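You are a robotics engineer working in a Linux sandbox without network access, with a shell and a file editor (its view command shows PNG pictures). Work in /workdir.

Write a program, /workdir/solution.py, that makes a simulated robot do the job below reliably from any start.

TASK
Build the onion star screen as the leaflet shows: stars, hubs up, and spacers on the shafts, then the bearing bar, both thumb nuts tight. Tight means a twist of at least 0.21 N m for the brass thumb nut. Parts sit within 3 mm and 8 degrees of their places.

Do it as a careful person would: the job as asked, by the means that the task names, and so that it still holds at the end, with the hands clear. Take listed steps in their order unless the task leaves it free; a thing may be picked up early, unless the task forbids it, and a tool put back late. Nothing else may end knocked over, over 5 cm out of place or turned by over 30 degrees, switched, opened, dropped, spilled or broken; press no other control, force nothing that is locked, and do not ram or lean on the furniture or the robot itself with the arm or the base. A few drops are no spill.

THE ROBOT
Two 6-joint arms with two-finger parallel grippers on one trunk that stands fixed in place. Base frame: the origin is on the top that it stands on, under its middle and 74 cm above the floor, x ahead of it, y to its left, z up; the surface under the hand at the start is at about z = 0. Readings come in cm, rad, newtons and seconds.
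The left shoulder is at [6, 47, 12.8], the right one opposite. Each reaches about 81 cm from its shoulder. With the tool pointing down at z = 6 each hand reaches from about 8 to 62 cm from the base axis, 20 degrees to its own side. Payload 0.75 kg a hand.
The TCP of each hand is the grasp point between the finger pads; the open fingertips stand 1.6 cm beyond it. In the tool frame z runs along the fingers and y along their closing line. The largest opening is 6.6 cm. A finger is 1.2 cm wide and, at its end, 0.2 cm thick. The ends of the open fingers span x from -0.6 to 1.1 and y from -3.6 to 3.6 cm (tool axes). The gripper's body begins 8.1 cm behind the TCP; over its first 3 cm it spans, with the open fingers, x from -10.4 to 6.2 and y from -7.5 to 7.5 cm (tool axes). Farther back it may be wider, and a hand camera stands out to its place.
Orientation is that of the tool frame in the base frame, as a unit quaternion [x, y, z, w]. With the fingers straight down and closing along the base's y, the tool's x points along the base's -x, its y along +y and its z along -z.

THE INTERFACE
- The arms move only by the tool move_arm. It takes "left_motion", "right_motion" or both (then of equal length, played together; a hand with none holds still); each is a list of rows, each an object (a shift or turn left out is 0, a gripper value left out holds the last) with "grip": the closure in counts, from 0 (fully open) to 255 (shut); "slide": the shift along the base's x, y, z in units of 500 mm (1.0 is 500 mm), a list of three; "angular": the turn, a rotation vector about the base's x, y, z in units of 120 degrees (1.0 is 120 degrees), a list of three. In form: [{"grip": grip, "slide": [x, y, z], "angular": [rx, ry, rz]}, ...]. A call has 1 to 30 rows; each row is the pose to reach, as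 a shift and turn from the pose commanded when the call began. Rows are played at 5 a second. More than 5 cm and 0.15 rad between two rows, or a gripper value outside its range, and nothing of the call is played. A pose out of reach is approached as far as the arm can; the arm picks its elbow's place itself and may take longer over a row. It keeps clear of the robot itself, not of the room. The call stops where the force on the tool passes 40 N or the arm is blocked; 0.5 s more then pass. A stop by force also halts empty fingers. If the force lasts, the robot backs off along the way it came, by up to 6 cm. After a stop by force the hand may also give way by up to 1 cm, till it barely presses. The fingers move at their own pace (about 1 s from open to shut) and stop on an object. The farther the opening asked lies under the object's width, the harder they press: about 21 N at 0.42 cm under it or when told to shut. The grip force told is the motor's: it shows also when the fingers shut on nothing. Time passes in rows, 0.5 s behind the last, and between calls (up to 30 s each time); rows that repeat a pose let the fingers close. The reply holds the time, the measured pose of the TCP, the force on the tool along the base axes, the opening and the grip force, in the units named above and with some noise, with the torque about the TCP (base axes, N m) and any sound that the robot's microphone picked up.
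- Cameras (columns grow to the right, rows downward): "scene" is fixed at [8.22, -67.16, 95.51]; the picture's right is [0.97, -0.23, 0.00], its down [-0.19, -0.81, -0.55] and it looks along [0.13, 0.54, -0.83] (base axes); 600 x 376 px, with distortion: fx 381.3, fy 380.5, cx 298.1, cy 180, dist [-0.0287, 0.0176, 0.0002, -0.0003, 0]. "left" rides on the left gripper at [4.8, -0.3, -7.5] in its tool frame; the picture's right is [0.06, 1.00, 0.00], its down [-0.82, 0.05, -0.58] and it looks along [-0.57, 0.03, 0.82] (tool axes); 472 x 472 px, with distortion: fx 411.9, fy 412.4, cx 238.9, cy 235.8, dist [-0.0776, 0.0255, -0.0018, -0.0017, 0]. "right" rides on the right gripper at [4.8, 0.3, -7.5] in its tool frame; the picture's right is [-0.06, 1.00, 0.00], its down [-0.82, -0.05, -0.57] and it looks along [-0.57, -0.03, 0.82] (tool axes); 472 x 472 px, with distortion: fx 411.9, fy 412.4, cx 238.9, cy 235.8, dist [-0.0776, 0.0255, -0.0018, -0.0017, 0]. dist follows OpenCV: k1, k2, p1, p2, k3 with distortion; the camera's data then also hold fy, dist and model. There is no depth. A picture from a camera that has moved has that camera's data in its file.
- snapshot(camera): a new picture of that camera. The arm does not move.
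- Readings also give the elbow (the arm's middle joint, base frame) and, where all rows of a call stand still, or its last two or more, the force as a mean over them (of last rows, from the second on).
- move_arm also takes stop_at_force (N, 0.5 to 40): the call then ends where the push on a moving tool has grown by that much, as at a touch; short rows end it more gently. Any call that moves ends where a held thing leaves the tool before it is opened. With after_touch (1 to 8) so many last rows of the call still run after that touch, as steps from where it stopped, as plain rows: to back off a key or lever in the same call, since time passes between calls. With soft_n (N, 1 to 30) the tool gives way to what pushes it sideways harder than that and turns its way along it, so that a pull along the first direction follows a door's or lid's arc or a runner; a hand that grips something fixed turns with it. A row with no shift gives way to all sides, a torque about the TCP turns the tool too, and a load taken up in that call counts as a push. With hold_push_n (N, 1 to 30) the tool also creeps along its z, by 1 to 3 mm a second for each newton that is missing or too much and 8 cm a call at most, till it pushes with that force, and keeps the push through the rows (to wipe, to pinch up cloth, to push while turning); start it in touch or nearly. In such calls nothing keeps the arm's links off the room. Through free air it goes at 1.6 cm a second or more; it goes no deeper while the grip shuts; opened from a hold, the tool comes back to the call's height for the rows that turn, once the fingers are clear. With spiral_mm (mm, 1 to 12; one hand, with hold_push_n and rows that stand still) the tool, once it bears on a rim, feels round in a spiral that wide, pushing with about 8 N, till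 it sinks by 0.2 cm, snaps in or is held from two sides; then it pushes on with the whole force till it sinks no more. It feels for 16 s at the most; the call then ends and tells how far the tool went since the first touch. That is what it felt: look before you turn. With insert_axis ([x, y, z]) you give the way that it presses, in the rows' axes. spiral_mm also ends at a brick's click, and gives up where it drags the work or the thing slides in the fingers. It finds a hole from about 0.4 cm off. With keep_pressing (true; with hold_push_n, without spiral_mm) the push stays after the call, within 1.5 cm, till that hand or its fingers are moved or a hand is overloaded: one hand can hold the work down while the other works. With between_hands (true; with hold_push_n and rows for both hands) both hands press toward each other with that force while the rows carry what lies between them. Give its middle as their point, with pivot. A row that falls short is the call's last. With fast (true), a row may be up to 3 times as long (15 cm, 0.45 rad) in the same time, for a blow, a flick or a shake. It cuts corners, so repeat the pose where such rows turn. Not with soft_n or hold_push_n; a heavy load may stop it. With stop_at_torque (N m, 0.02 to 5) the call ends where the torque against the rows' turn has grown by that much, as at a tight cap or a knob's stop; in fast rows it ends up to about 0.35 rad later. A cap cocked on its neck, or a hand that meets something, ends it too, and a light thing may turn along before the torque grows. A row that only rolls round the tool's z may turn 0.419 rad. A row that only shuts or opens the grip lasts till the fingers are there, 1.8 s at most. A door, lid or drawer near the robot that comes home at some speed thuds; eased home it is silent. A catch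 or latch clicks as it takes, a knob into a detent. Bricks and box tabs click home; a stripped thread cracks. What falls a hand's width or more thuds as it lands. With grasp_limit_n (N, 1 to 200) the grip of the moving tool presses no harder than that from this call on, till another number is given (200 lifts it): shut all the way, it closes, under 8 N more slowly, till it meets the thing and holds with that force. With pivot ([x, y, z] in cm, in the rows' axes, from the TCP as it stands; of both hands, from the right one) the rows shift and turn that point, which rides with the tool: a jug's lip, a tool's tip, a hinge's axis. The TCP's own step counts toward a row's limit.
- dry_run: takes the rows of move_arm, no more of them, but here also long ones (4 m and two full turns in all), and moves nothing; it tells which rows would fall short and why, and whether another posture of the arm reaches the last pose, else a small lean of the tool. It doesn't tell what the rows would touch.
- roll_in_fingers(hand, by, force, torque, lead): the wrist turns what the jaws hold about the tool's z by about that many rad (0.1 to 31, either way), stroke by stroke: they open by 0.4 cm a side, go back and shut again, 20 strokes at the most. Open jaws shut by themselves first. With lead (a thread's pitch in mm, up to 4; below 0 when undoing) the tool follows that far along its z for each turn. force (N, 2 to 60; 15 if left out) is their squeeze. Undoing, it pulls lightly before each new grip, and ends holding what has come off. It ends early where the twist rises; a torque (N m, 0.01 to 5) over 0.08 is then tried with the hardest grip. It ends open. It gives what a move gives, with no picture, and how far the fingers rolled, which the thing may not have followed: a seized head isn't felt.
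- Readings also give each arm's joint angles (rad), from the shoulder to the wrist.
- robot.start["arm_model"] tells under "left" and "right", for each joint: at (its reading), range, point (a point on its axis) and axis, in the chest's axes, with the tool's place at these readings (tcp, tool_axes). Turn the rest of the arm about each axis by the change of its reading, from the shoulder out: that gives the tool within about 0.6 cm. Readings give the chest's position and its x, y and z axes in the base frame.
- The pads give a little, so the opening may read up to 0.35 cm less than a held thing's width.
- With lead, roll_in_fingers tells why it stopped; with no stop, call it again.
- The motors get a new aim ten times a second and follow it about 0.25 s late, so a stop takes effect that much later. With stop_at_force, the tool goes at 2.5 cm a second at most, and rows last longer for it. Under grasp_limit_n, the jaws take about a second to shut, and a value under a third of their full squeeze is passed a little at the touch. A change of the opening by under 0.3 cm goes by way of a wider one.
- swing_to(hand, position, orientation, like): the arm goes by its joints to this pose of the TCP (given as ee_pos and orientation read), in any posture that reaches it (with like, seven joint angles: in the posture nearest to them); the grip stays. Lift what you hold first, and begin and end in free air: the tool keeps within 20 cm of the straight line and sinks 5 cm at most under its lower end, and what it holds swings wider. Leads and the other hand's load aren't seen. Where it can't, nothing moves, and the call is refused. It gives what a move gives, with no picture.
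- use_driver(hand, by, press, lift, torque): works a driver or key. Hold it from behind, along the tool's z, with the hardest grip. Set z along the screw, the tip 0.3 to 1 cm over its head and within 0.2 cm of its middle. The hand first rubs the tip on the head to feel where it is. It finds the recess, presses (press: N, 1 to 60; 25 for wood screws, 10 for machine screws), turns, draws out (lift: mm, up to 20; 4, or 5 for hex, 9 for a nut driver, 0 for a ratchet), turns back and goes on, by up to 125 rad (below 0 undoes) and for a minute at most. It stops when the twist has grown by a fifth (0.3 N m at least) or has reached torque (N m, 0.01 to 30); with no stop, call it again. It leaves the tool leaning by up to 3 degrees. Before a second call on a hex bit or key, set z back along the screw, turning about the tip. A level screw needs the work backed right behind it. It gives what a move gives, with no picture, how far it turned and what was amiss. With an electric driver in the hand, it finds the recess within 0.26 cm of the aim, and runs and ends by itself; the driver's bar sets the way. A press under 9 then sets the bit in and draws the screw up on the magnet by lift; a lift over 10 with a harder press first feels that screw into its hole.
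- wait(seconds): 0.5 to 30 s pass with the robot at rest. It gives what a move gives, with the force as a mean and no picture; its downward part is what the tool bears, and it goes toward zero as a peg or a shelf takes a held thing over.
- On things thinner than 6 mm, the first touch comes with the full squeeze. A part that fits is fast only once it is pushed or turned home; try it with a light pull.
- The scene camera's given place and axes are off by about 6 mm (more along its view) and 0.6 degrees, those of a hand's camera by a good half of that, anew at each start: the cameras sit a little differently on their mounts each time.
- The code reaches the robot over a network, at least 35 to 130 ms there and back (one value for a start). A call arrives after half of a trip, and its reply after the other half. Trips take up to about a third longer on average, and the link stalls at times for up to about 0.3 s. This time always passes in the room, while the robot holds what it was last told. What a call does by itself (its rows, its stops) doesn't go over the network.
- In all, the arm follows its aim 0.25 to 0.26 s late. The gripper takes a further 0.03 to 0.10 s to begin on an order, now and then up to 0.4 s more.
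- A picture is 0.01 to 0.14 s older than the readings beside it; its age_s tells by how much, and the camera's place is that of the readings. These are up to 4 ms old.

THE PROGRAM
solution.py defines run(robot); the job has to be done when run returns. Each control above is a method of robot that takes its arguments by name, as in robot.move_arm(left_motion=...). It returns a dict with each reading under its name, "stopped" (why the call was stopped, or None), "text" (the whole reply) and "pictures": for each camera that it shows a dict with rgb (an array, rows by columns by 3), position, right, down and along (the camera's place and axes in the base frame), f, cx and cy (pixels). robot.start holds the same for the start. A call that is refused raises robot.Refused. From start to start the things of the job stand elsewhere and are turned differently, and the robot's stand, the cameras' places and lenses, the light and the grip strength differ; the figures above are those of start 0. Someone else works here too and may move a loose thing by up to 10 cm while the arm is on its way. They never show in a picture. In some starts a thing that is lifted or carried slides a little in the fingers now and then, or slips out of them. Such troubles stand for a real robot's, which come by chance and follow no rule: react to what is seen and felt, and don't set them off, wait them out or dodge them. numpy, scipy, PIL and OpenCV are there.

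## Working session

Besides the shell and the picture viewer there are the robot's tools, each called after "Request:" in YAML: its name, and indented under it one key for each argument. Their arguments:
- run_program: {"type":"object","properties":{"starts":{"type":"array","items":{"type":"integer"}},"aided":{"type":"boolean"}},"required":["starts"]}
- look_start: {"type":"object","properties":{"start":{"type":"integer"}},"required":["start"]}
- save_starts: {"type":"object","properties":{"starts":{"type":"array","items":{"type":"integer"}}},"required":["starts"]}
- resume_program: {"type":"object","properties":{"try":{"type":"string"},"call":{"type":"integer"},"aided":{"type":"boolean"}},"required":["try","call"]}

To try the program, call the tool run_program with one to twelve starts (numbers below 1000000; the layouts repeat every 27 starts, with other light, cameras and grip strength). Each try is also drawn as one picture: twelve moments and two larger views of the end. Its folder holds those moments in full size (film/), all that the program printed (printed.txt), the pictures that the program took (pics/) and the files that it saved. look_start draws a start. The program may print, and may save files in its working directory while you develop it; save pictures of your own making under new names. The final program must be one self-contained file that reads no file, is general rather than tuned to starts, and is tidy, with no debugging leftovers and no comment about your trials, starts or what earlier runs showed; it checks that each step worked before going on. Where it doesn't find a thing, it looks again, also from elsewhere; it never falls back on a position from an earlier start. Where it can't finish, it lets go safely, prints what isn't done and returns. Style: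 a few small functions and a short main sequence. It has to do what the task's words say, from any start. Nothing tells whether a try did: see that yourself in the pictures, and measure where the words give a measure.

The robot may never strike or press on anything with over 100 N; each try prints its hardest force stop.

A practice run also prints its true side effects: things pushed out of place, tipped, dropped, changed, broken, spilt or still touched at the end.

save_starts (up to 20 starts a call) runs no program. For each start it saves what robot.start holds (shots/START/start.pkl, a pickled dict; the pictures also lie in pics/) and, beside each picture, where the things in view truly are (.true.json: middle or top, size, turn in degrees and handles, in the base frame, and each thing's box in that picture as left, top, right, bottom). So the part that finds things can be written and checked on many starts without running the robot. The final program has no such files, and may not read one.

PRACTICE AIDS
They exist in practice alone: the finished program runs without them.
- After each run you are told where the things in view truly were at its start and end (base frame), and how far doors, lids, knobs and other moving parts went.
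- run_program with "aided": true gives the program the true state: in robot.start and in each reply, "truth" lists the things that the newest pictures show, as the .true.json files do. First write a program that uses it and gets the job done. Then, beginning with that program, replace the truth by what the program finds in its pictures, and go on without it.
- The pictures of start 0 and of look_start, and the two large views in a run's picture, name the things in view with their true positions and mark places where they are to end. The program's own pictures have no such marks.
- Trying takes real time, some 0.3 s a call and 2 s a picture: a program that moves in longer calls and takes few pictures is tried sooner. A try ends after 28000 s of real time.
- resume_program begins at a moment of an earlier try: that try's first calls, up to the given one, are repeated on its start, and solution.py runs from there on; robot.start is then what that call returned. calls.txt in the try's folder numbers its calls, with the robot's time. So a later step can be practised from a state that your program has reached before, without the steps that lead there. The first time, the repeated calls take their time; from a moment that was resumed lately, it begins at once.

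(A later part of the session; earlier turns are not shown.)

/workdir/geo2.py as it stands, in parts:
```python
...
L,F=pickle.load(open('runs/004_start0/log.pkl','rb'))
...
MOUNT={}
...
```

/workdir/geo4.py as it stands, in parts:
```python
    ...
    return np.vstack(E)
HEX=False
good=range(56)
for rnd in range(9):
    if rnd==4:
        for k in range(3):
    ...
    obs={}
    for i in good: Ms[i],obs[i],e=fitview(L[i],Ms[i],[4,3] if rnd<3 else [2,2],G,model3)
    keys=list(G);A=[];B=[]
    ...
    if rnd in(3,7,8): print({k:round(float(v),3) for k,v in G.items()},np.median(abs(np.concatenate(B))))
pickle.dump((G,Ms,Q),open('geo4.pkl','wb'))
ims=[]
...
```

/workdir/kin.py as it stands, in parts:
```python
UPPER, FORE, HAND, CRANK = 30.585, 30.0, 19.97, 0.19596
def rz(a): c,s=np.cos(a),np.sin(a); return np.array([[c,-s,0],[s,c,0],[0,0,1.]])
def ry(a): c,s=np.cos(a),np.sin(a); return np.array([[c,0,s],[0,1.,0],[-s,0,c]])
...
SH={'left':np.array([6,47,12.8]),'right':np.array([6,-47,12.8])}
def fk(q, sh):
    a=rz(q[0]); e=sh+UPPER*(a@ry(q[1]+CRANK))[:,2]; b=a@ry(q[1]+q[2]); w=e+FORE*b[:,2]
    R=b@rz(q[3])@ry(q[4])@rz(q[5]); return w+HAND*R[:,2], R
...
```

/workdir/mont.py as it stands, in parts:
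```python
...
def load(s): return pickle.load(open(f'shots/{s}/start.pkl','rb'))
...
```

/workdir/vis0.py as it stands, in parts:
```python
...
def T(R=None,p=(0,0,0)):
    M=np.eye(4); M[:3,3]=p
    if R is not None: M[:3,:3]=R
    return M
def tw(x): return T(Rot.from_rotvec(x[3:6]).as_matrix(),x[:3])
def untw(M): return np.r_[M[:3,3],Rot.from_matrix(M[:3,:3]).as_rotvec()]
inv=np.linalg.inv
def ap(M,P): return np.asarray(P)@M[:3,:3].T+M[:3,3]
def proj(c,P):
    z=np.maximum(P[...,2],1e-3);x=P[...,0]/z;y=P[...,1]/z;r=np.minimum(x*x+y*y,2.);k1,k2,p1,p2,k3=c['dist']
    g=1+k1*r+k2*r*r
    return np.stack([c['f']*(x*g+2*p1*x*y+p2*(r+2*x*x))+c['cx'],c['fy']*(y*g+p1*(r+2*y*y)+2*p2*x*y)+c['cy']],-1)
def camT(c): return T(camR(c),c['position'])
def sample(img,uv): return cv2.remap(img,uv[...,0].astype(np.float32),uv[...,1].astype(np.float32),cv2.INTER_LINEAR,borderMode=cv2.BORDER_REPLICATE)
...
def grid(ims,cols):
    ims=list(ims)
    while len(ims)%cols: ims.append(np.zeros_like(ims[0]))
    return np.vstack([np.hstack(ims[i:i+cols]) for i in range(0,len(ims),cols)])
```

View /workdir/view/a.png

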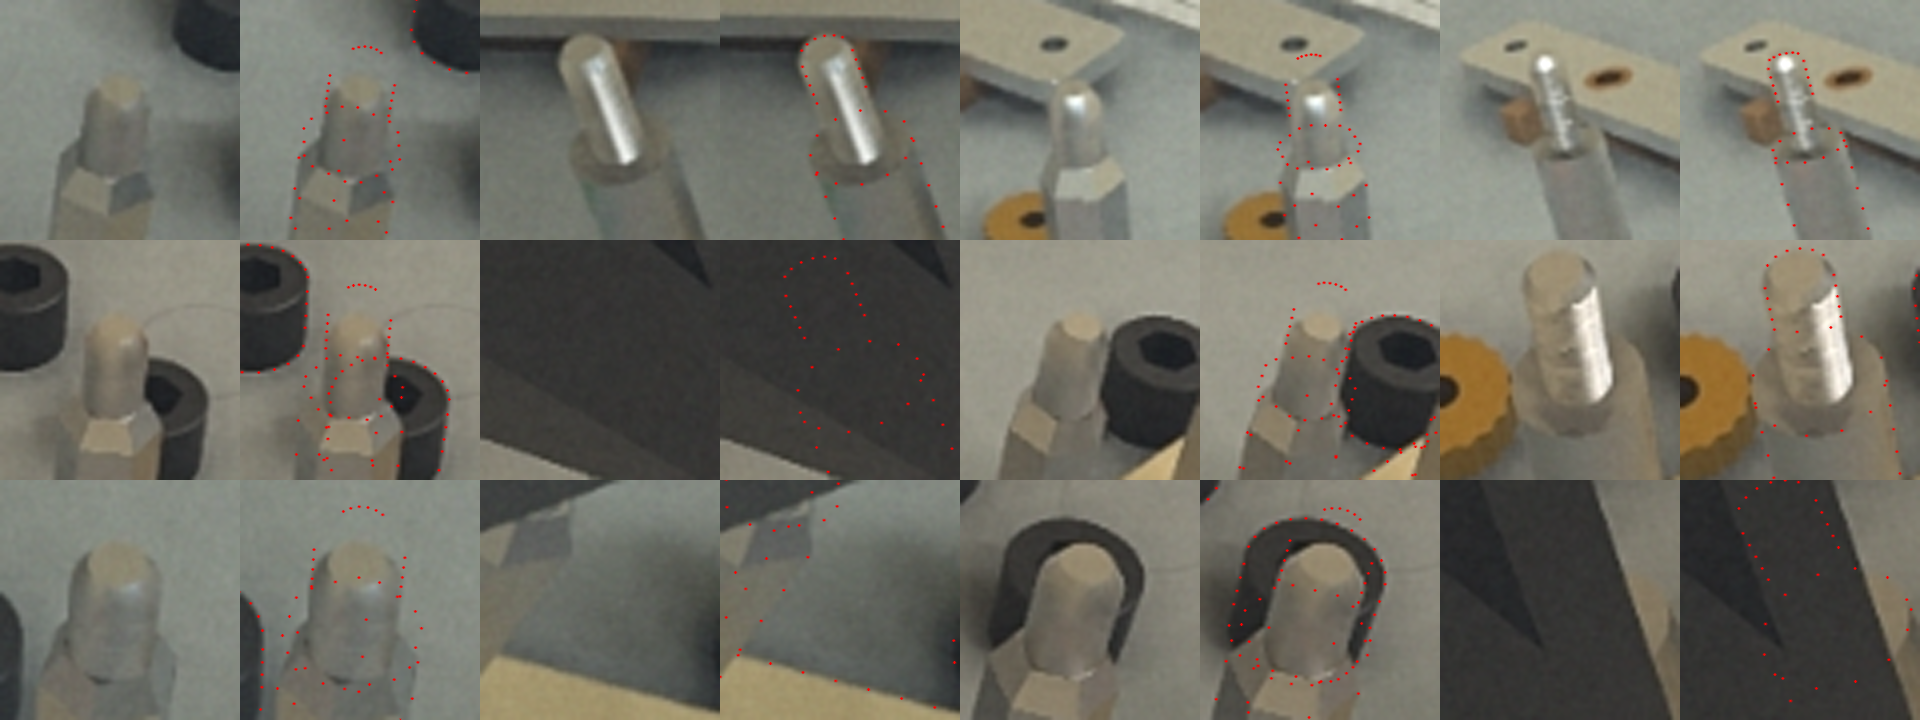

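```bash
cd /workdir; export OMP_NUM_THREADS=1; sed -e "s/^HEX=False/HEX=True;G,Ms,Q=pickle.load(open('geo4.pkl','rb'));G.update(hh=12.35,th=14.0,sh=15.0,hr=.78)/; s/if rnd==4:/if 0:/; s/range(9)/range(4)/; s/\[4,3\] if rnd<3 else //; s/(0,6\*k/(0,5.9*k/g; s/k\*12,/k*11.8,/g; s/open('geo4.pkl','wb')/open('geo5.pkl','wb')/" geo4.py > geo5.py; python3 geo5.py
cat > cal1.py <<'E'
from geo2 import *
G,Ms,Q=pickle.load(open('geo5.pkl','rb'))
Fr=T(rz(G['yaw']),[G['fx'],G['fy'],0])
def grav(q,s):
    # moment arms of gravity about each joint
    a=rz(q[0]);e=UPPER*(a@ry(q[1]+CRANK))[:,2];b=a@ry(q[1]+q[2]);f=FORE*b[:,2];c=b@rz(q[3]);R=c@ry(q[4])@rz(q[5])
    h=R@[-1,0,8.];g=np.array([0,0,-1.])
    m5=np.cross(h,g)*.8;m3=m5+np.cross(f,g)*1.2;m2=m3+np.cross(e,g)*2.2
    return np.array([0,m2@a[:,1],m3@a[:,1],m5@b[:,2],m5@c[:,1],m5@R[:,2]])/10
for s in SH:
    I=[i for i in range(56) if L[i]['side']==s]
    for name,fn,n in[('off',lambda q,x:x[:6],6),('off+grav',lambda q,x:x[:6]+x[6:12]*grav(q,s),12),('off+gain',lambda q,x:x[:6]+x[6:12]*(q-Q[I[-1]]),12),('off+gain+grav',lambda q,x:x[:6]+x[6:12]*(q-Q[I[-1]])+x[12:18]*grav(q,s),18)]:
        def res(x):
            o=[]
            for i in I:
                p,R=fk(Q[i]+fn(Q[i],x[6:]),SH[s]);C=T(R,p)@MOUNT[s]@tw(x[:6])
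                o.append(untw(inv(T(p=[0,0,8]))@inv(Fr)@C@Ms[i]@T(p=[0,0,8]))*[1,1,1,20,20,20])
            return np.concatenate(o+[x[6:]*.1,x[:6]*([.1]*3+[5]*3)])
        r=least_squares(res,np.zeros(6+n),loss='cauchy',f_scale=.1)
        print(s,name,'mount',r.x[:6],'\n  ',r.x[6:],'\n   rms',r.fun[:len(I)*6].reshape(-1,6).std(0))
    print(r.fun[:len(I)*6].reshape(-1,6)[-6:])
E
python3 cal1.py
```

```text
{'a': 4.429, 'b': 13.438, 'h': 1.348, 'cr': 1.684, 'ch': 1.814, 'sp': 5.897, 'pp': 11.793, 'pr': 0.79, 'ph': 12.966, 'sr': 0.39, 'sh': 14.972, 'jr': 0.478, 'th': 14.19, 'fx': 32.489, 'fy': -6.022, 'yaw': -0.001, 'spr': 1.476, 'hr': 0.814, 'hh': 12.269, 'p0': 1.039, 'p1': -0.002, 'p2': 0.001} 0.18176563946746305
left off mount [ 0.082  0.008  0.196  0.003 -0.005 -0.004] 
   [ 0.023 -0.004 -0.001 -0.048  0.023 -0.055] 
   rms [0.031 0.025 0.026 0.022 0.021 0.007]
left off+grav mount [ 0.085  0.023  0.209  0.004 -0.005 -0.004] 
   [ 0.023 -0.006  0.015 -0.048  0.021 -0.055  0.     0.    -0.004 -0.     0.006  0.068] 
   rms [0.031 0.023 0.018 0.022 0.021 0.008]
left off+gain mount [ 0.087  0.047  0.178  0.004 -0.006 -0.004] 
   [ 0.023 -0.005  0.002 -0.047  0.02  -0.055 -0.001  0.001 -0.001  0.001  0.001 -0.   ] 
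   rms [0.03  0.026 0.019 0.02  0.023 0.008]
left off+gain+grav mount [ 0.078  0.048  0.215  0.002 -0.006 -0.004] 
   [ 0.023  0.011 -0.001 -0.047  0.021 -0.055  0.     0.012  0.     0.015  0.004  0.    -0.    -0.002  0.001  0.023  0.012  0.067] 
   rms [0.031 0.021 0.019 0.02  0.022 0.008]
[[ 0.003 -0.001 -0.027 -0.02  -0.006  0.009]
 [ 0.017  0.021 -0.007 -0.015  0.005  0.006]
 [-0.016  0.027 -0.02  -0.024 -0.008  0.009]
 [-0.02   0.024 -0.016 -0.021 -0.01   0.003]
 [-0.013  0.031 -0.005 -0.02  -0.004  0.003]
 [ 0.023  0.057 -0.007 -0.019 -0.014  0.011]]
right off mount [-0.198 -0.44   0.28  -0.002  0.     0.001] 
   [-0.025 -0.007  0.012  0.068 -0.007 -0.057] 
   rms [0.038 0.032 0.07  0.021 0.02  0.015]
right off+grav mount [-0.189 -0.387  0.289 -0.002  0.001  0.001] 
   [-0.025 -0.013  0.03   0.067 -0.009 -0.057  0.     0.001 -0.004  0.008  0.007 -0.289] 
   rms [0.026 0.026 0.034 0.027 0.028 0.019]
right off+gain mount [-0.163 -0.425  0.36  -0.001  0.001  0.001] 
   [-0.025 -0.009  0.013  0.067 -0.006 -0.057  0.005  0.005 -0.    -0.004 -0.003  0.002] 
   rms [0.019 0.027 0.036 0.025 0.028 0.017]
right off+gain+grav mount [-0.154 -0.425  0.373 -0.002  0.001  0.001] 
   [-0.025 -0.021  0.044  0.067 -0.006 -0.057  0.007 -0.007  0.001  0.001 -0.005  0.002 -0.     0.002 -0.008  0.006  0.006  0.082] 
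   rms [0.018 0.028 0.031 0.024 0.025 0.019]
[[-0.021 -0.004 -0.015 -0.007  0.013 -0.004]
 [ 0.016 -0.011  0.007 -0.011  0.008  0.001]
 [-0.006  0.003 -0.006 -0.016  0.006 -0.006]
 [-0.03  -0.025  0.007 -0.014  0.012 -0.006]
 [-0.004  0.013 -0.017 -0.009  0.004 -0.011]
 [-0.004  0.002  0.005 -0.011  0.008 -0.004]]
```

View /workdir/view/a.png

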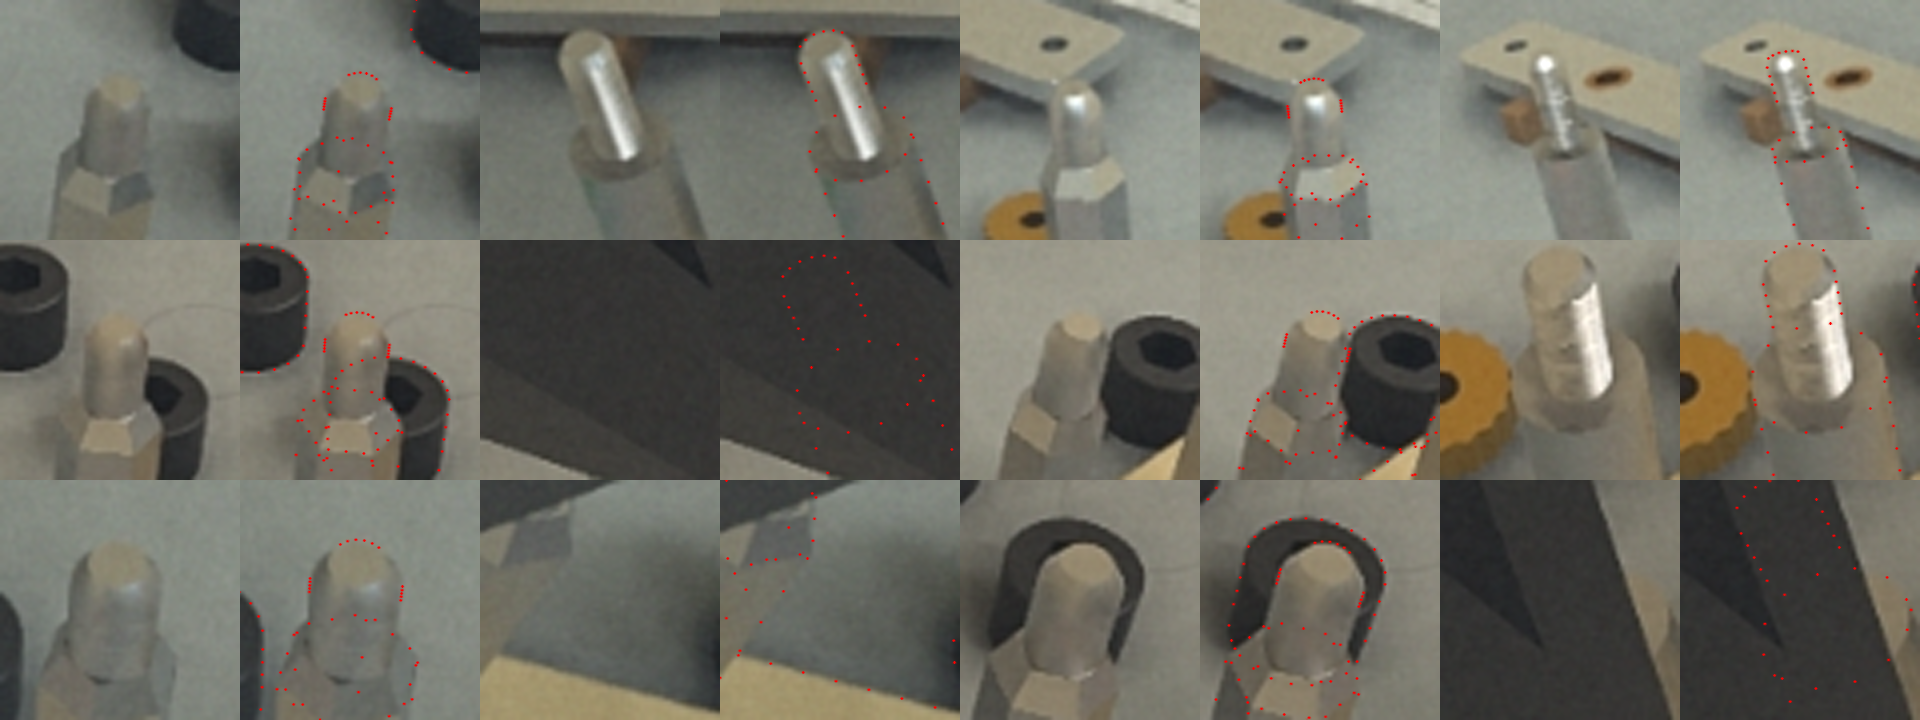

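```bash
cd /workdir; export OMP_NUM_THREADS=1
python3 -c "
from vis0 import *
ims=[]
X,Y=np.meshgrid(np.arange(80,-10,-.36),np.arange(68,-68,-.36),indexing='ij')
for s in [1,2,3,4,5,9,10,11,12,13,14,15,20,21,23,24,25,26,6,8]:
    c=pickle.load(open(f'shots/{s}/start.pkl','rb'))['pictures']['scene']
    im=sample(c['rgb'],proj(c,ap(inv(camT(c)),np.stack([X,Y,X*0],-1))))
    for x in range(0,80,10):
        for y in range(-60,70,10): cv2.circle(im,(int((68-y)/.36),int((80-x)/.36)),1,(255,0,0) if y else (0,0,255),-1)
    cv2.putText(im,str(s),(3,20),0,.7,(0,0,0),2);ims.append(im[...,::-1])
cv2.imwrite('view/a.png',grid(ims,5))"
```

```text
(no output)
```

View /workdir/view/a.png

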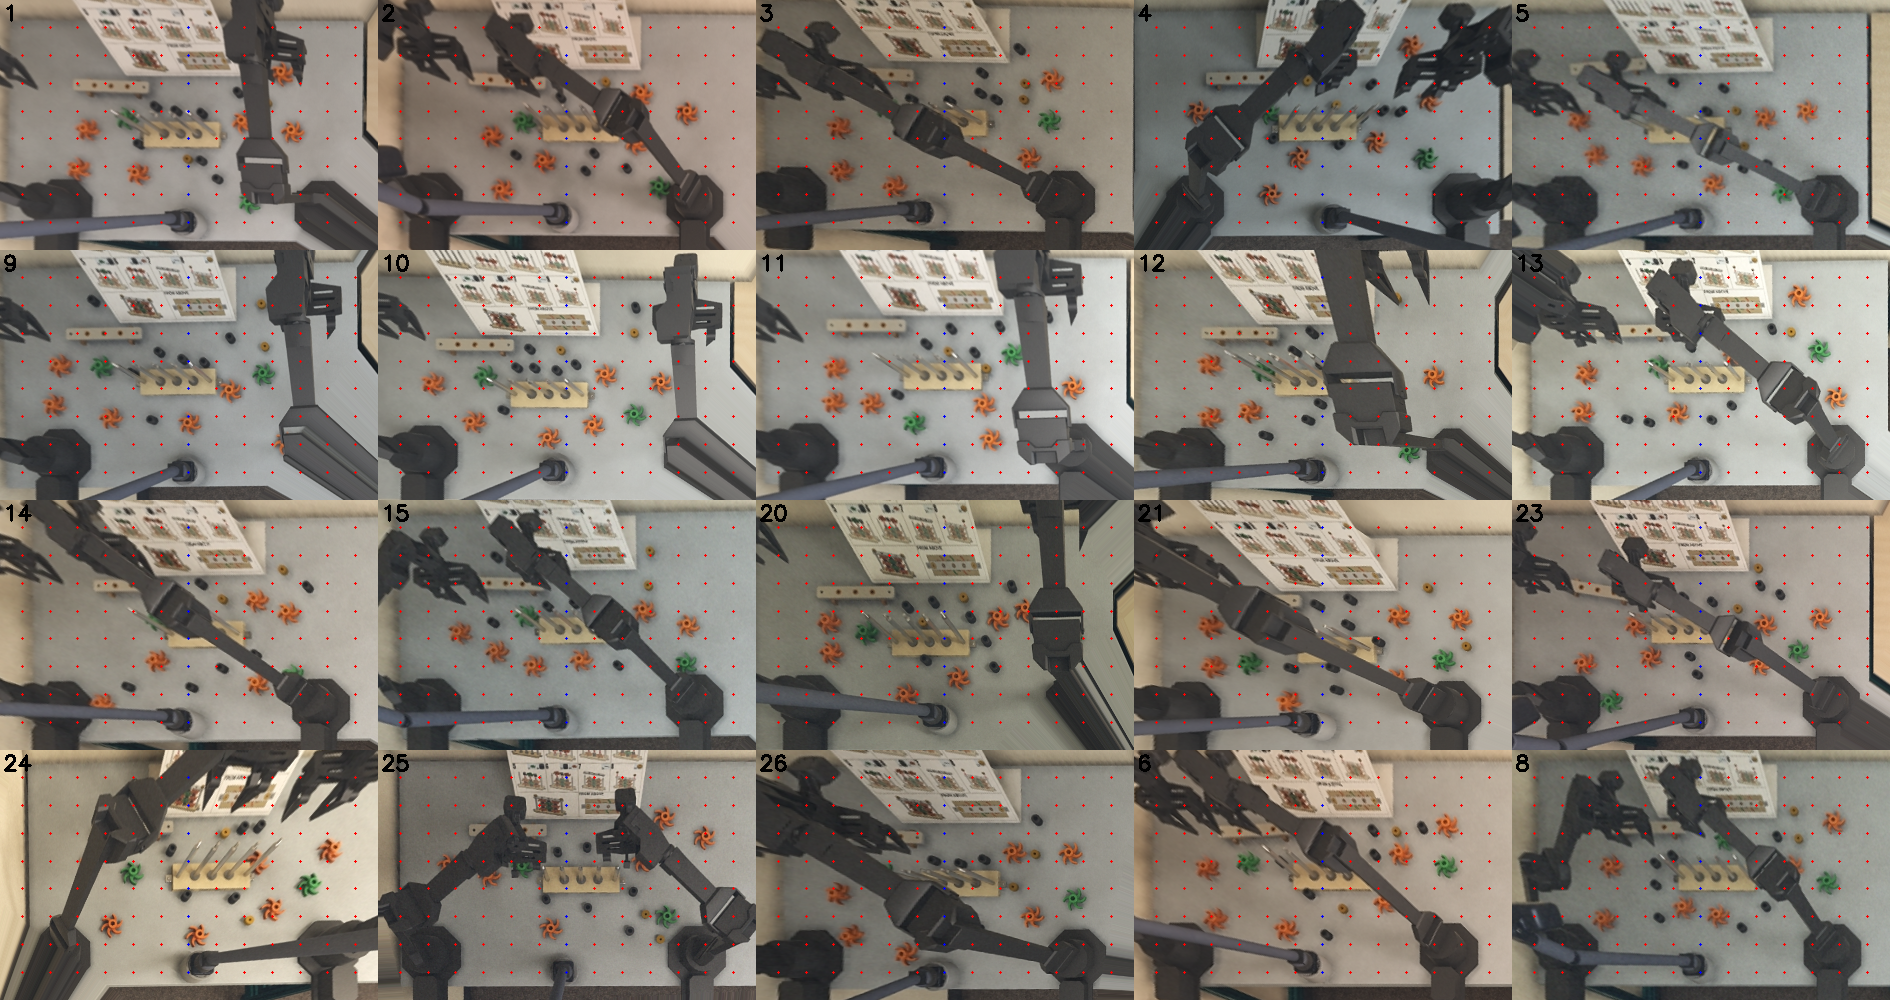

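```bash
cd /workdir; mkdir -p src; cat > src/a_geo.py <<'E'
import itertools
from dataclasses import dataclass, field

import cv2
import numpy as np
from numpy.linalg import inv, norm
from scipy import ndimage
from scipy.spatial.transform import Rotation

# ---------------------------------------------------------------- poses (4 x 4, in cm and rad)

DEG = np.pi / 180
UP = np.array([0.0, 0.0, 1.0])


def shift(x=0.0, y=0.0, z=0.0):
    pose = np.eye(4)
    pose[:3, 3] = x, y, z
    return pose


def turn_x(angle):
    c, s = np.cos(angle), np.sin(angle)
    return np.array([[1, 0, 0, 0], [0, c, -s, 0], [0, s, c, 0], [0, 0, 0, 1]])


def turn_y(angle):
    c, s = np.cos(angle), np.sin(angle)
    return np.array([[c, 0, s, 0], [0, 1, 0, 0], [-s, 0, c, 0], [0, 0, 0, 1]])


def turn_z(angle):
    c, s = np.cos(angle), np.sin(angle)
    return np.array([[c, -s, 0, 0], [s, c, 0, 0], [0, 0, 1, 0], [0, 0, 0, 1]])


def from_twist(twist):
    pose = shift(*twist[:3])
    pose[:3, :3] = cv2.Rodrigues(np.asarray(twist[3:6], float))[0]
    return pose


def to_twist(pose):
    return np.r_[pose[:3, 3], Rotation.from_matrix(pose[:3, :3]).as_rotvec()]


def apply(pose, points):
    return np.asarray(points) @ pose[:3, :3].T + pose[:3, 3]


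def raised(pose, height):
    return shift(z=height) @ pose


def yaw_of(pose):
    return np.arctan2(-pose[0, 1], pose[1, 1])


def lean_of(pose):
    return np.arccos(np.clip(pose[2, 2], -1, 1))


def wrap(angle, period=2 * np.pi):
    return (angle + period / 2) % period - period / 2


def pointing(heading, tilt=0.0):
    """Tool turned to the heading, its fingers swung forward from straight down by the tilt."""
    return turn_z(heading) @ turn_y(np.pi - tilt)


# ---------------------------------------------------------------- kinematics

UPPER_ARM, FOREARM, HAND, CRANK = 30.585, 30.0, 19.97, 0.19596
LONGEST_REACH = 59.4
JOINT_LOW = np.array([-2.9, -1.7, 0.1, -2.0, 0.2, -2.95])
JOINT_HIGH = np.array([2.9, 1.18, 2.95, 2.0, 2.15, 2.95])
FRICTION_LAG = np.array([3.5, 11.0, 10.0, 3.0, 6.0, 4.5]) / 1000


def forward(shoulder, q):
    return (shift(*shoulder) @ turn_z(q[0]) @ turn_y(q[1] + CRANK) @ shift(z=UPPER_ARM)
            @ turn_y(q[2] - CRANK) @ shift(z=FOREARM) @ turn_z(q[3]) @ turn_y(q[4])
            @ turn_z(q[5]) @ shift(z=HAND))


def wrist_of(shoulder, pose):
    return pose[:3, 3] - HAND * pose[:3, 2] - shoulder


def inverse(shoulder, pose):
    x, y, z = wrist_of(shoulder, pose)
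    cosine = (x * x + y * y + z * z - UPPER_ARM ** 2 - FOREARM ** 2) / (2 * UPPER_ARM * FOREARM)
    bend = np.arccos(np.clip(cosine, -1, 0.96))
    waist = np.arctan2(y, x)
    upper = np.arctan2(np.hypot(x, y), z) - np.arctan2(FOREARM * np.sin(bend), UPPER_ARM + FOREARM * np.cos(bend))
    m = (turn_z(waist) @ turn_y(upper + bend)).T @ pose
    return np.array([waist, upper - CRANK, bend + CRANK, np.arctan2(m[1, 2], m[0, 2]),
                     lean_of(m), np.arctan2(m[2, 1], -m[2, 0])])

E
cat > src/x_arm0.py <<'E'
class Arm:
    def __init__(self, robot, side):
        self.robot, self.side = robot, side
        model = robot.start["arm_model"][side]
        self.shoulder = np.array(model["point"][1]) + [0, 0, 12.8]
        self.sign = np.sign(self.shoulder[1])
        self.offsets = np.zeros(6)
        self.note(robot.start)
        self.aim = self.reading
        self.way = np.zeros(6)
        self.goal = self.joints

    def note(self, reply):
        self.reply = reply
        self.reading = shift(*reply[self.side + "_ee_pos"])
        self.reading[:3, :3] = Rotation.from_quat(reply[self.side + "_orientation"]).as_matrix()
        self.width = reply[self.side + "_width"]
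        self.force = np.array(reply[self.side + "_contact_force"])

    @property
    def joints(self):
        return inverse(self.shoulder, self.reading) + self.offsets

    @property
    def pose(self):
        return forward(self.shoulder, self.joints)

    def play(self, path, opening=None, free=True, **options):
        for first in range(0, len(path), 20):
            rows, start = [], self.aim
            for q in path[first:first + 20]:
                self.way = np.clip(self.way + (q - self.goal) / 0.0005, -1, 1)
                self.goal = q
                self.aim = forward(self.shoulder, q - self.offsets + FRICTION_LAG * self.way)
                rows.append({"slide": list((self.aim - start)[:3, 3] / 50),
                             "angular": list(to_twist(self.aim @ inv(start))[3:] / (120 * DEG))})
                if opening is not None:
                    rows[-1]["grip"] = round(255 * (1 - min(opening / 6.6, 1)))
            self.note(self.robot.move_arm(**{self.side + "_motion": rows}, **options))
            if self.reply["stopped"]:
                print('STOP', self.reply['stopped'])
                break
        if free or self.reply["stopped"]:
            self.goal = self.joints
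            self.aim = forward(self.shoulder, self.goal - self.offsets + FRICTION_LAG * self.way)
        return not self.reply["stopped"]

    def line(self, pose, step=3.5):
        start, end = self.goal, inverse(self.shoulder, pose)
        origin = forward(self.shoulder, start)[:3, 3]
        count = max(1, int(np.ceil(norm(pose[:3, 3] - origin) / step)))
        while True:
            poses = []
            for t in np.linspace(0, 1, count + 1):
                between = forward(self.shoulder, start + t * (end - start))
                between[:3, 3] = origin + t * (pose[:3, 3] - origin)
                poses.append(between)
            worst = max(norm(to_twist(inv(a) @ b)[3:]) for a, b in zip(poses, poses[1:]))
            if worst < 0.09:
                return [inverse(self.shoulder, p) for p in poses[1:]]
            count = int(count * worst / 0.09) + 1

    def move(self, pose, step=3.5, **options):
        path = self.line(pose, step)
        return self.play(path + path[-1:], **options)

    def settle(self, pose, tolerance=0.04):
        q = inverse(self.shoulder, pose)
        way = np.where(inverse(self.shoulder, raised(pose, -1)) - q < -1e-4, -1, 1)
        for _ in range(5):
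            self.play([q - 0.006 * way] * 2 + [q] * 2)
            print('   settle', (self.pose - pose)[:3, 3].round(2), ((self.joints-q)*1000).round())
            if norm((self.pose - pose)[:3, 3] * [1, 1, 0.5]) < tolerance:
                break
E
cat > src/x_exp1.py <<'E'
import pickle
LOG=[]
def snap(A,tag,arms):
    r=A.robot.snapshot(camera=A.side)
    LOG.append(dict(tag=tag,side=A.side,cam=r['pictures'][A.side],pose={a.side:a.pose for a in arms},width={a.side:a.width for a in arms}))
def look(target,dist,az,tilt):
    P=pointing(az*DEG,tilt*DEG)
    return shift(*(np.array(target)-P[:3,:3]@(np.array([-0.45,0,0.89])*dist+[4.8,0,-7.5])))@P
def tips(x,y,z,az,t): return shift(x,y,z)@pointing(az*DEG,t*DEG)@shift(z=-1.6)
def run(robot):
    L,R=arms=Arm(robot,'left'),Arm(robot,'right')
    L.offsets=np.array([.023,-.004,-.001,-.048,.023,-.055]);R.offsets=np.array([-.025,-.007,.012,.068,-.007,-.057])
    for A in arms: A.goal=A.joints
    L.move(shift(32,24,22)@pointing(0))
    R.move(look([32,24,28],36,75,55))
    for op,azs in((6.6,range(-180,121,30)),(3.0,(-195,-105,-15,75))):
        for az in azs:
            L.move(shift(32,24,22)@pointing(az*DEG),opening=op);L.play([L.goal]*4);R.note(L.reply);snap(R,'hand',arms)
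    for az,t in((-100,45),(-100,80),(-60,80)):
        L.move(shift(30,18,26)@pointing(az*DEG,t*DEG));R.note(L.reply);snap(R,'hand',arms)
    R.move(shift(22,-20,22)@pointing(0));L.move(shift(32,30,22)@pointing(0),opening=6.6)
    for az,t,d,y in((0,0,22,21.7),(-90,10,20,21.7),(-60,-10,16,30),(-90,20,15,22)):
        L.move(look([48.8,y,2.2],d,az,t));snap(L,'bar',arms)
    L.move(shift(30,47,12)@pointing(0,-.2))
    for op in(6.6,5,4,3,2,0):
        L.play([L.goal]*6,opening=op);snap(L,'finger',arms)
    R.move(shift(24,-34,22)@pointing(0))
    for az,t in((0,-25),(0,0),(60,25),(-50,10)):
        R.move(look([35,-45.3,1.5],16,az,t));snap(R,'star',arms)
    for az,t in((0,-15),(60,25)):
        R.move(look([47.2,-29.2,1.5],15,az,t));snap(R,'spacer',arms)
    R.move(raised(R.pose,8))
    for az,t in((0,-25),(60,25)):
        R.move(look([24,-41.5,1.5],15,az,t));snap(R,'nut',arms)
    for (x,y,z,az,t) in((35,-45.3,1.6,0,20),(47.2,-29.2,1.0,20,20),(47.2,-47.1,1.4,0,0)):
        G=tips(x,y,z,az,t)
        R.move(raised(G,6),opening=4.6);R.move(raised(G,2));R.settle(raised(G,2));snap(R,'pre',arms)
        R.move(G,step=1,free=False);print('down',(R.pose-G)[:3,3],R.force,R.width);snap(R,'down',arms)
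        R.play([R.goal]*6,opening=0,free=False);print('shut',(R.pose-G)[:3,3],R.force,R.width,R.reply['right_grasp_force']);snap(R,'shut',arms)
        R.move(raised(G,10));snap(R,'up',arms);print(R.width)
        R.settle(raised(G,10))
        for h in(8,6,4,2,0.1):
            R.move(raised(G,h),step=1,free=False);print('  desc',(R.pose-raised(G,h))[:3,3].round(2),R.force)
        R.play([R.goal]*4,opening=4.6,free=False);R.move(raised(G,6))
    pickle.dump(LOG,open('log.pkl','wb'))
E
cat src/a_geo.py src/x_arm0.py src/x_exp1.py > solution.py
```

```text
(no output)
```

Request:
run_program:
  starts: [0]
  aided: true

```text
start 0: the program ran to its end; ended at 269 s after 177 calls; force stops 0; side effects: none; picture: runs/006_start0/film.png
truly, at the start (base frame, cm): cleaning star middle [13.8, 24.6, 1.1], turned 81.0 degrees; hex spacer middle [38.9, -20.4, 1.1], turned 113.0 degrees; cleaning star middle [9.7, -13.1, 1.1], turned 162.0 degrees; hex spacer middle [23.1, -5.9, 1.1], turned 88.0 degrees; cleaning star middle [30.4, 19.3, 1.1], turned -176.0 degrees; hex spacer middle [42.6, -12.5, 1.1], turned -20.0 degrees; cleaning star middle [47.2, -47.1, 1.1], turned -90.0 degrees; hex spacer middle [48.2, -11.1, 1.1], turned -115.0 degrees; cleaning star middle [14.0, 4.1, 1.1], turned 159.0 degrees; hex spacer middle [57.5, 27.0, 1.1], turned -88.0 degrees; cleaning star middle [35.0, -45.3, 1.1], turned -33.0 degrees; hex spacer middle [47.2, -29.2, 1.1], turned 58.0 degrees; cleaning star middle [27.0, -28.5, 1.1], turned 58.0 degrees; hex spacer middle [39.3, -1.6, 1.1], turned -29.0 degrees; cleaning star middle [32.9, 34.0, 1.1], turned 151.0 degrees; bearing bar middle [48.8, 21.7, 1.8], turned -90.0 degrees
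truly, at the end (base frame, cm): cleaning star middle [13.8, 24.6, 1.1], turned 81.0 degrees; hex spacer middle [38.9, -20.4, 1.1], turned 113.0 degrees; cleaning star middle [9.7, -13.1, 1.1], turned 162.0 degrees; hex spacer middle [23.1, -5.9, 1.1], turned 88.0 degrees; cleaning star middle [30.4, 19.3, 1.1], turned -176.0 degrees; hex spacer middle [42.6, -12.5, 1.1], turned -20.0 degrees; cleaning star middle [47.0, -47.1, 1.1], turned -90.0 degrees; hex spacer middle [48.2, -11.1, 1.1], turned -115.0 degrees; cleaning star middle [14.0, 4.1, 1.1], turned 159.0 degrees; hex spacer middle [57.5, 27.0, 1.1], turned -88.0 degrees; cleaning star middle [34.8, -45.3, 1.1], turned -34.0 degrees; hex spacer middle [47.2, -29.4, 1.1], turned 60.0 degrees; hex spacer middle [39.3, -1.6, 1.1], turned -29.0 degrees; cleaning star middle [32.9, 34.0, 1.1], turned 151.0 degrees; bearing bar middle [48.8, 21.7, 1.8], turned -90.0 degrees; brass thumb nut middle [41.5, 4.6, 0.8], turned 112.0 degrees
pose is now the measured one
   settle [ 0.05 -0.03  0.01] [ -7.  -1.   2.  17.  -6. -18.]
   settle [-0.01 -0.11 -0.04] [ -0.   0.   2. -10.  -3.   8.]
   settle [-0.13 -0.07 -0.05] [ -8.  -4.   6.  15.  -3. -19.]
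   settle [ 0.11 -0.08  0.05] [-2.  1. -3. -3.  1. -1.]
   settle [-0.13  0.2  -0.12] [10.  0.  5. -8. -3. 15.]
down [0.003086   0.0035413  0.06793807] [-0.1  1.8  2.6] 4.61
shut [-0.04041331 -0.00491236  0.01617343] [ 0.9 -0.3  6.8] 2.88 21.2
2.88
   settle [-0.05  0.12 -0.36] [ 8.  7.  7. -7. -8. 13.]
   settle [0.02 0.03 0.19] [-1.  0. -8.  4. 12. -0.]
   settle [-0.13  0.03 -0.28] [  7.  -1.  11. -10. -11.   6.]
   settle [0.03 0.02 0.11] [-4. -2. -2.  8.  1. -3.]
   settle [ 0.08 -0.12 -0.04] [ -5.   3.  -1.   2.  -3. -15.]
  desc [-0.02 -0.03  0.02] [ 0.7 -1.   3.9]
  desc [-0.06  0.06  0.08] [ 1.  -0.9  4. ]
  desc [-0.12  0.08  0.05] [0.1 0.5 2.8]
  desc [-0.22  0.11  0.06] [ 1.7 -0.1  3.9]
  desc [-0.24  0.08  0.07] [0.3 0.4 3.6]
   settle [-0.11  0.06 -0.1 ] [ 1. -1.  5.  3. -6. -3.]
   settle [ 0.05 -0.09 -0.12] [ -3.   1.   5.   1. -11.   3.]
   settle [ 0.13  0.04 -0.  ] [ 1.  5. -8. -7.  6.  2.]
   settle [0.   0.08 0.05] [-0. -1. -0.  6. -1. -1.]
   settle [-0.02  0.11 -0.01] [ 3.  3. -6.  0.  8.  2.]
down [-0.04780918 -0.14200407  0.00700422] [1.6 0.7 4.1] 4.58
shut [-0.04409194 -0.24912726 -0.12004181] [0.5 0.6 5.3] 2.82 21.1
2.82
   settle [-0.09  0.01 -0.1 ] [ 2. -3.  8. -3. -9.  9.]
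   settle [ 0.06 -0.05  0.02] [-2.  1. -2. -0.  1. -5.]
   settle [ 0.02  0.02 -0.04] [-1.  2. -1.  4.  0. -1.]
  desc [-0.08 -0.1   0.02] [0.2 0.1 2.3]
  desc [-0.04 -0.04  0.02] [ 1.5 -0.1  3.6]
  desc [-0.08 -0.05  0.05] [0.8 0.1 3.8]
  desc [-0.14 -0.04  0.01] [0.8 0.4 3.2]
  desc [-0.2  -0.12 -0.02] [1.8 0.7 3.8]
   settle [-0.11  0.    0.03] [ 2. -7.  9. -5. -8.  6.]
   settle [-0.01 -0.03  0.03] [ 1. -3.  3. -3. -4.  3.]
down [-0.00361644  0.08147843  0.03547991] [1.6 0.5 4.8] 4.61
shut [-0.04396224  0.07122565 -0.00445771] [ 2.3 -1.   7.3] 2.88 21.2
2.88
   settle [-0.07 -0.24 -0.16] [ -3.  -3.  10.  -7. -10.   7.]
   settle [-0.14 -0.08 -0.06] [-4. -3.  6.  4. -1. -5.]
   settle [0.17 0.09 0.03] [ 2.  3. -6. -0. -1.  2.]
   settle [ 0.04 -0.04 -0.09] [-1.  2. -0. -0. -2. -3.]
   settle [-0.03 -0.07  0.11] [ 1. -1. -2. -6.  4. 10.]
  desc [-0.13  0.1  -0.15] [ 2.3 -0.7  2. ]
  desc [-0.05  0.13  0.1 ] [1.1 0.4 3.3]
  desc [-0.16  0.13  0.05] [1.  0.  3.1]
  desc [-0.17  0.11  0.06] [1.6 0.1 3.8]
  desc [-0.28  0.11 -0.05] [ 1.2 -0.1  2.9]
```

```bash
cd /workdir; head -5 runs/006_start0/printed.txt; python3 -c "
from vis0 import *
L=pickle.load(open('runs/006_start0/log.pkl','rb'))
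H=[l for l in L if l['tag']=='hand']
cv2.imwrite('view/a.png',cv2.resize(grid([l['cam']['rgb'][::-1,::-1,::-1] for l in H[:18]],6),None,fx=.67,fy=.67,interpolation=cv2.INTER_AREA))
H=[l for l in L if l['tag'] in('pre','down','shut','up')]
cv2.imwrite('view/b.png',grid([l['cam']['rgb'][::-1,::-1,::-1] for l in H],4))
"
```

```text
STOP stopped in row 10 (left hand): the arm was blocked (upper arm on something outside); the commanded pose is now the measured one
   settle [ 0.05 -0.03  0.01] [ -7.  -1.   2.  17.  -6. -18.]
   settle [-0.01 -0.11 -0.04] [ -0.   0.   2. -10.  -3.   8.]
   settle [-0.13 -0.07 -0.05] [ -8.  -4.   6.  15.  -3. -19.]
   settle [ 0.11 -0.08  0.05] [-2.  1. -3. -3.  1. -1.]
```

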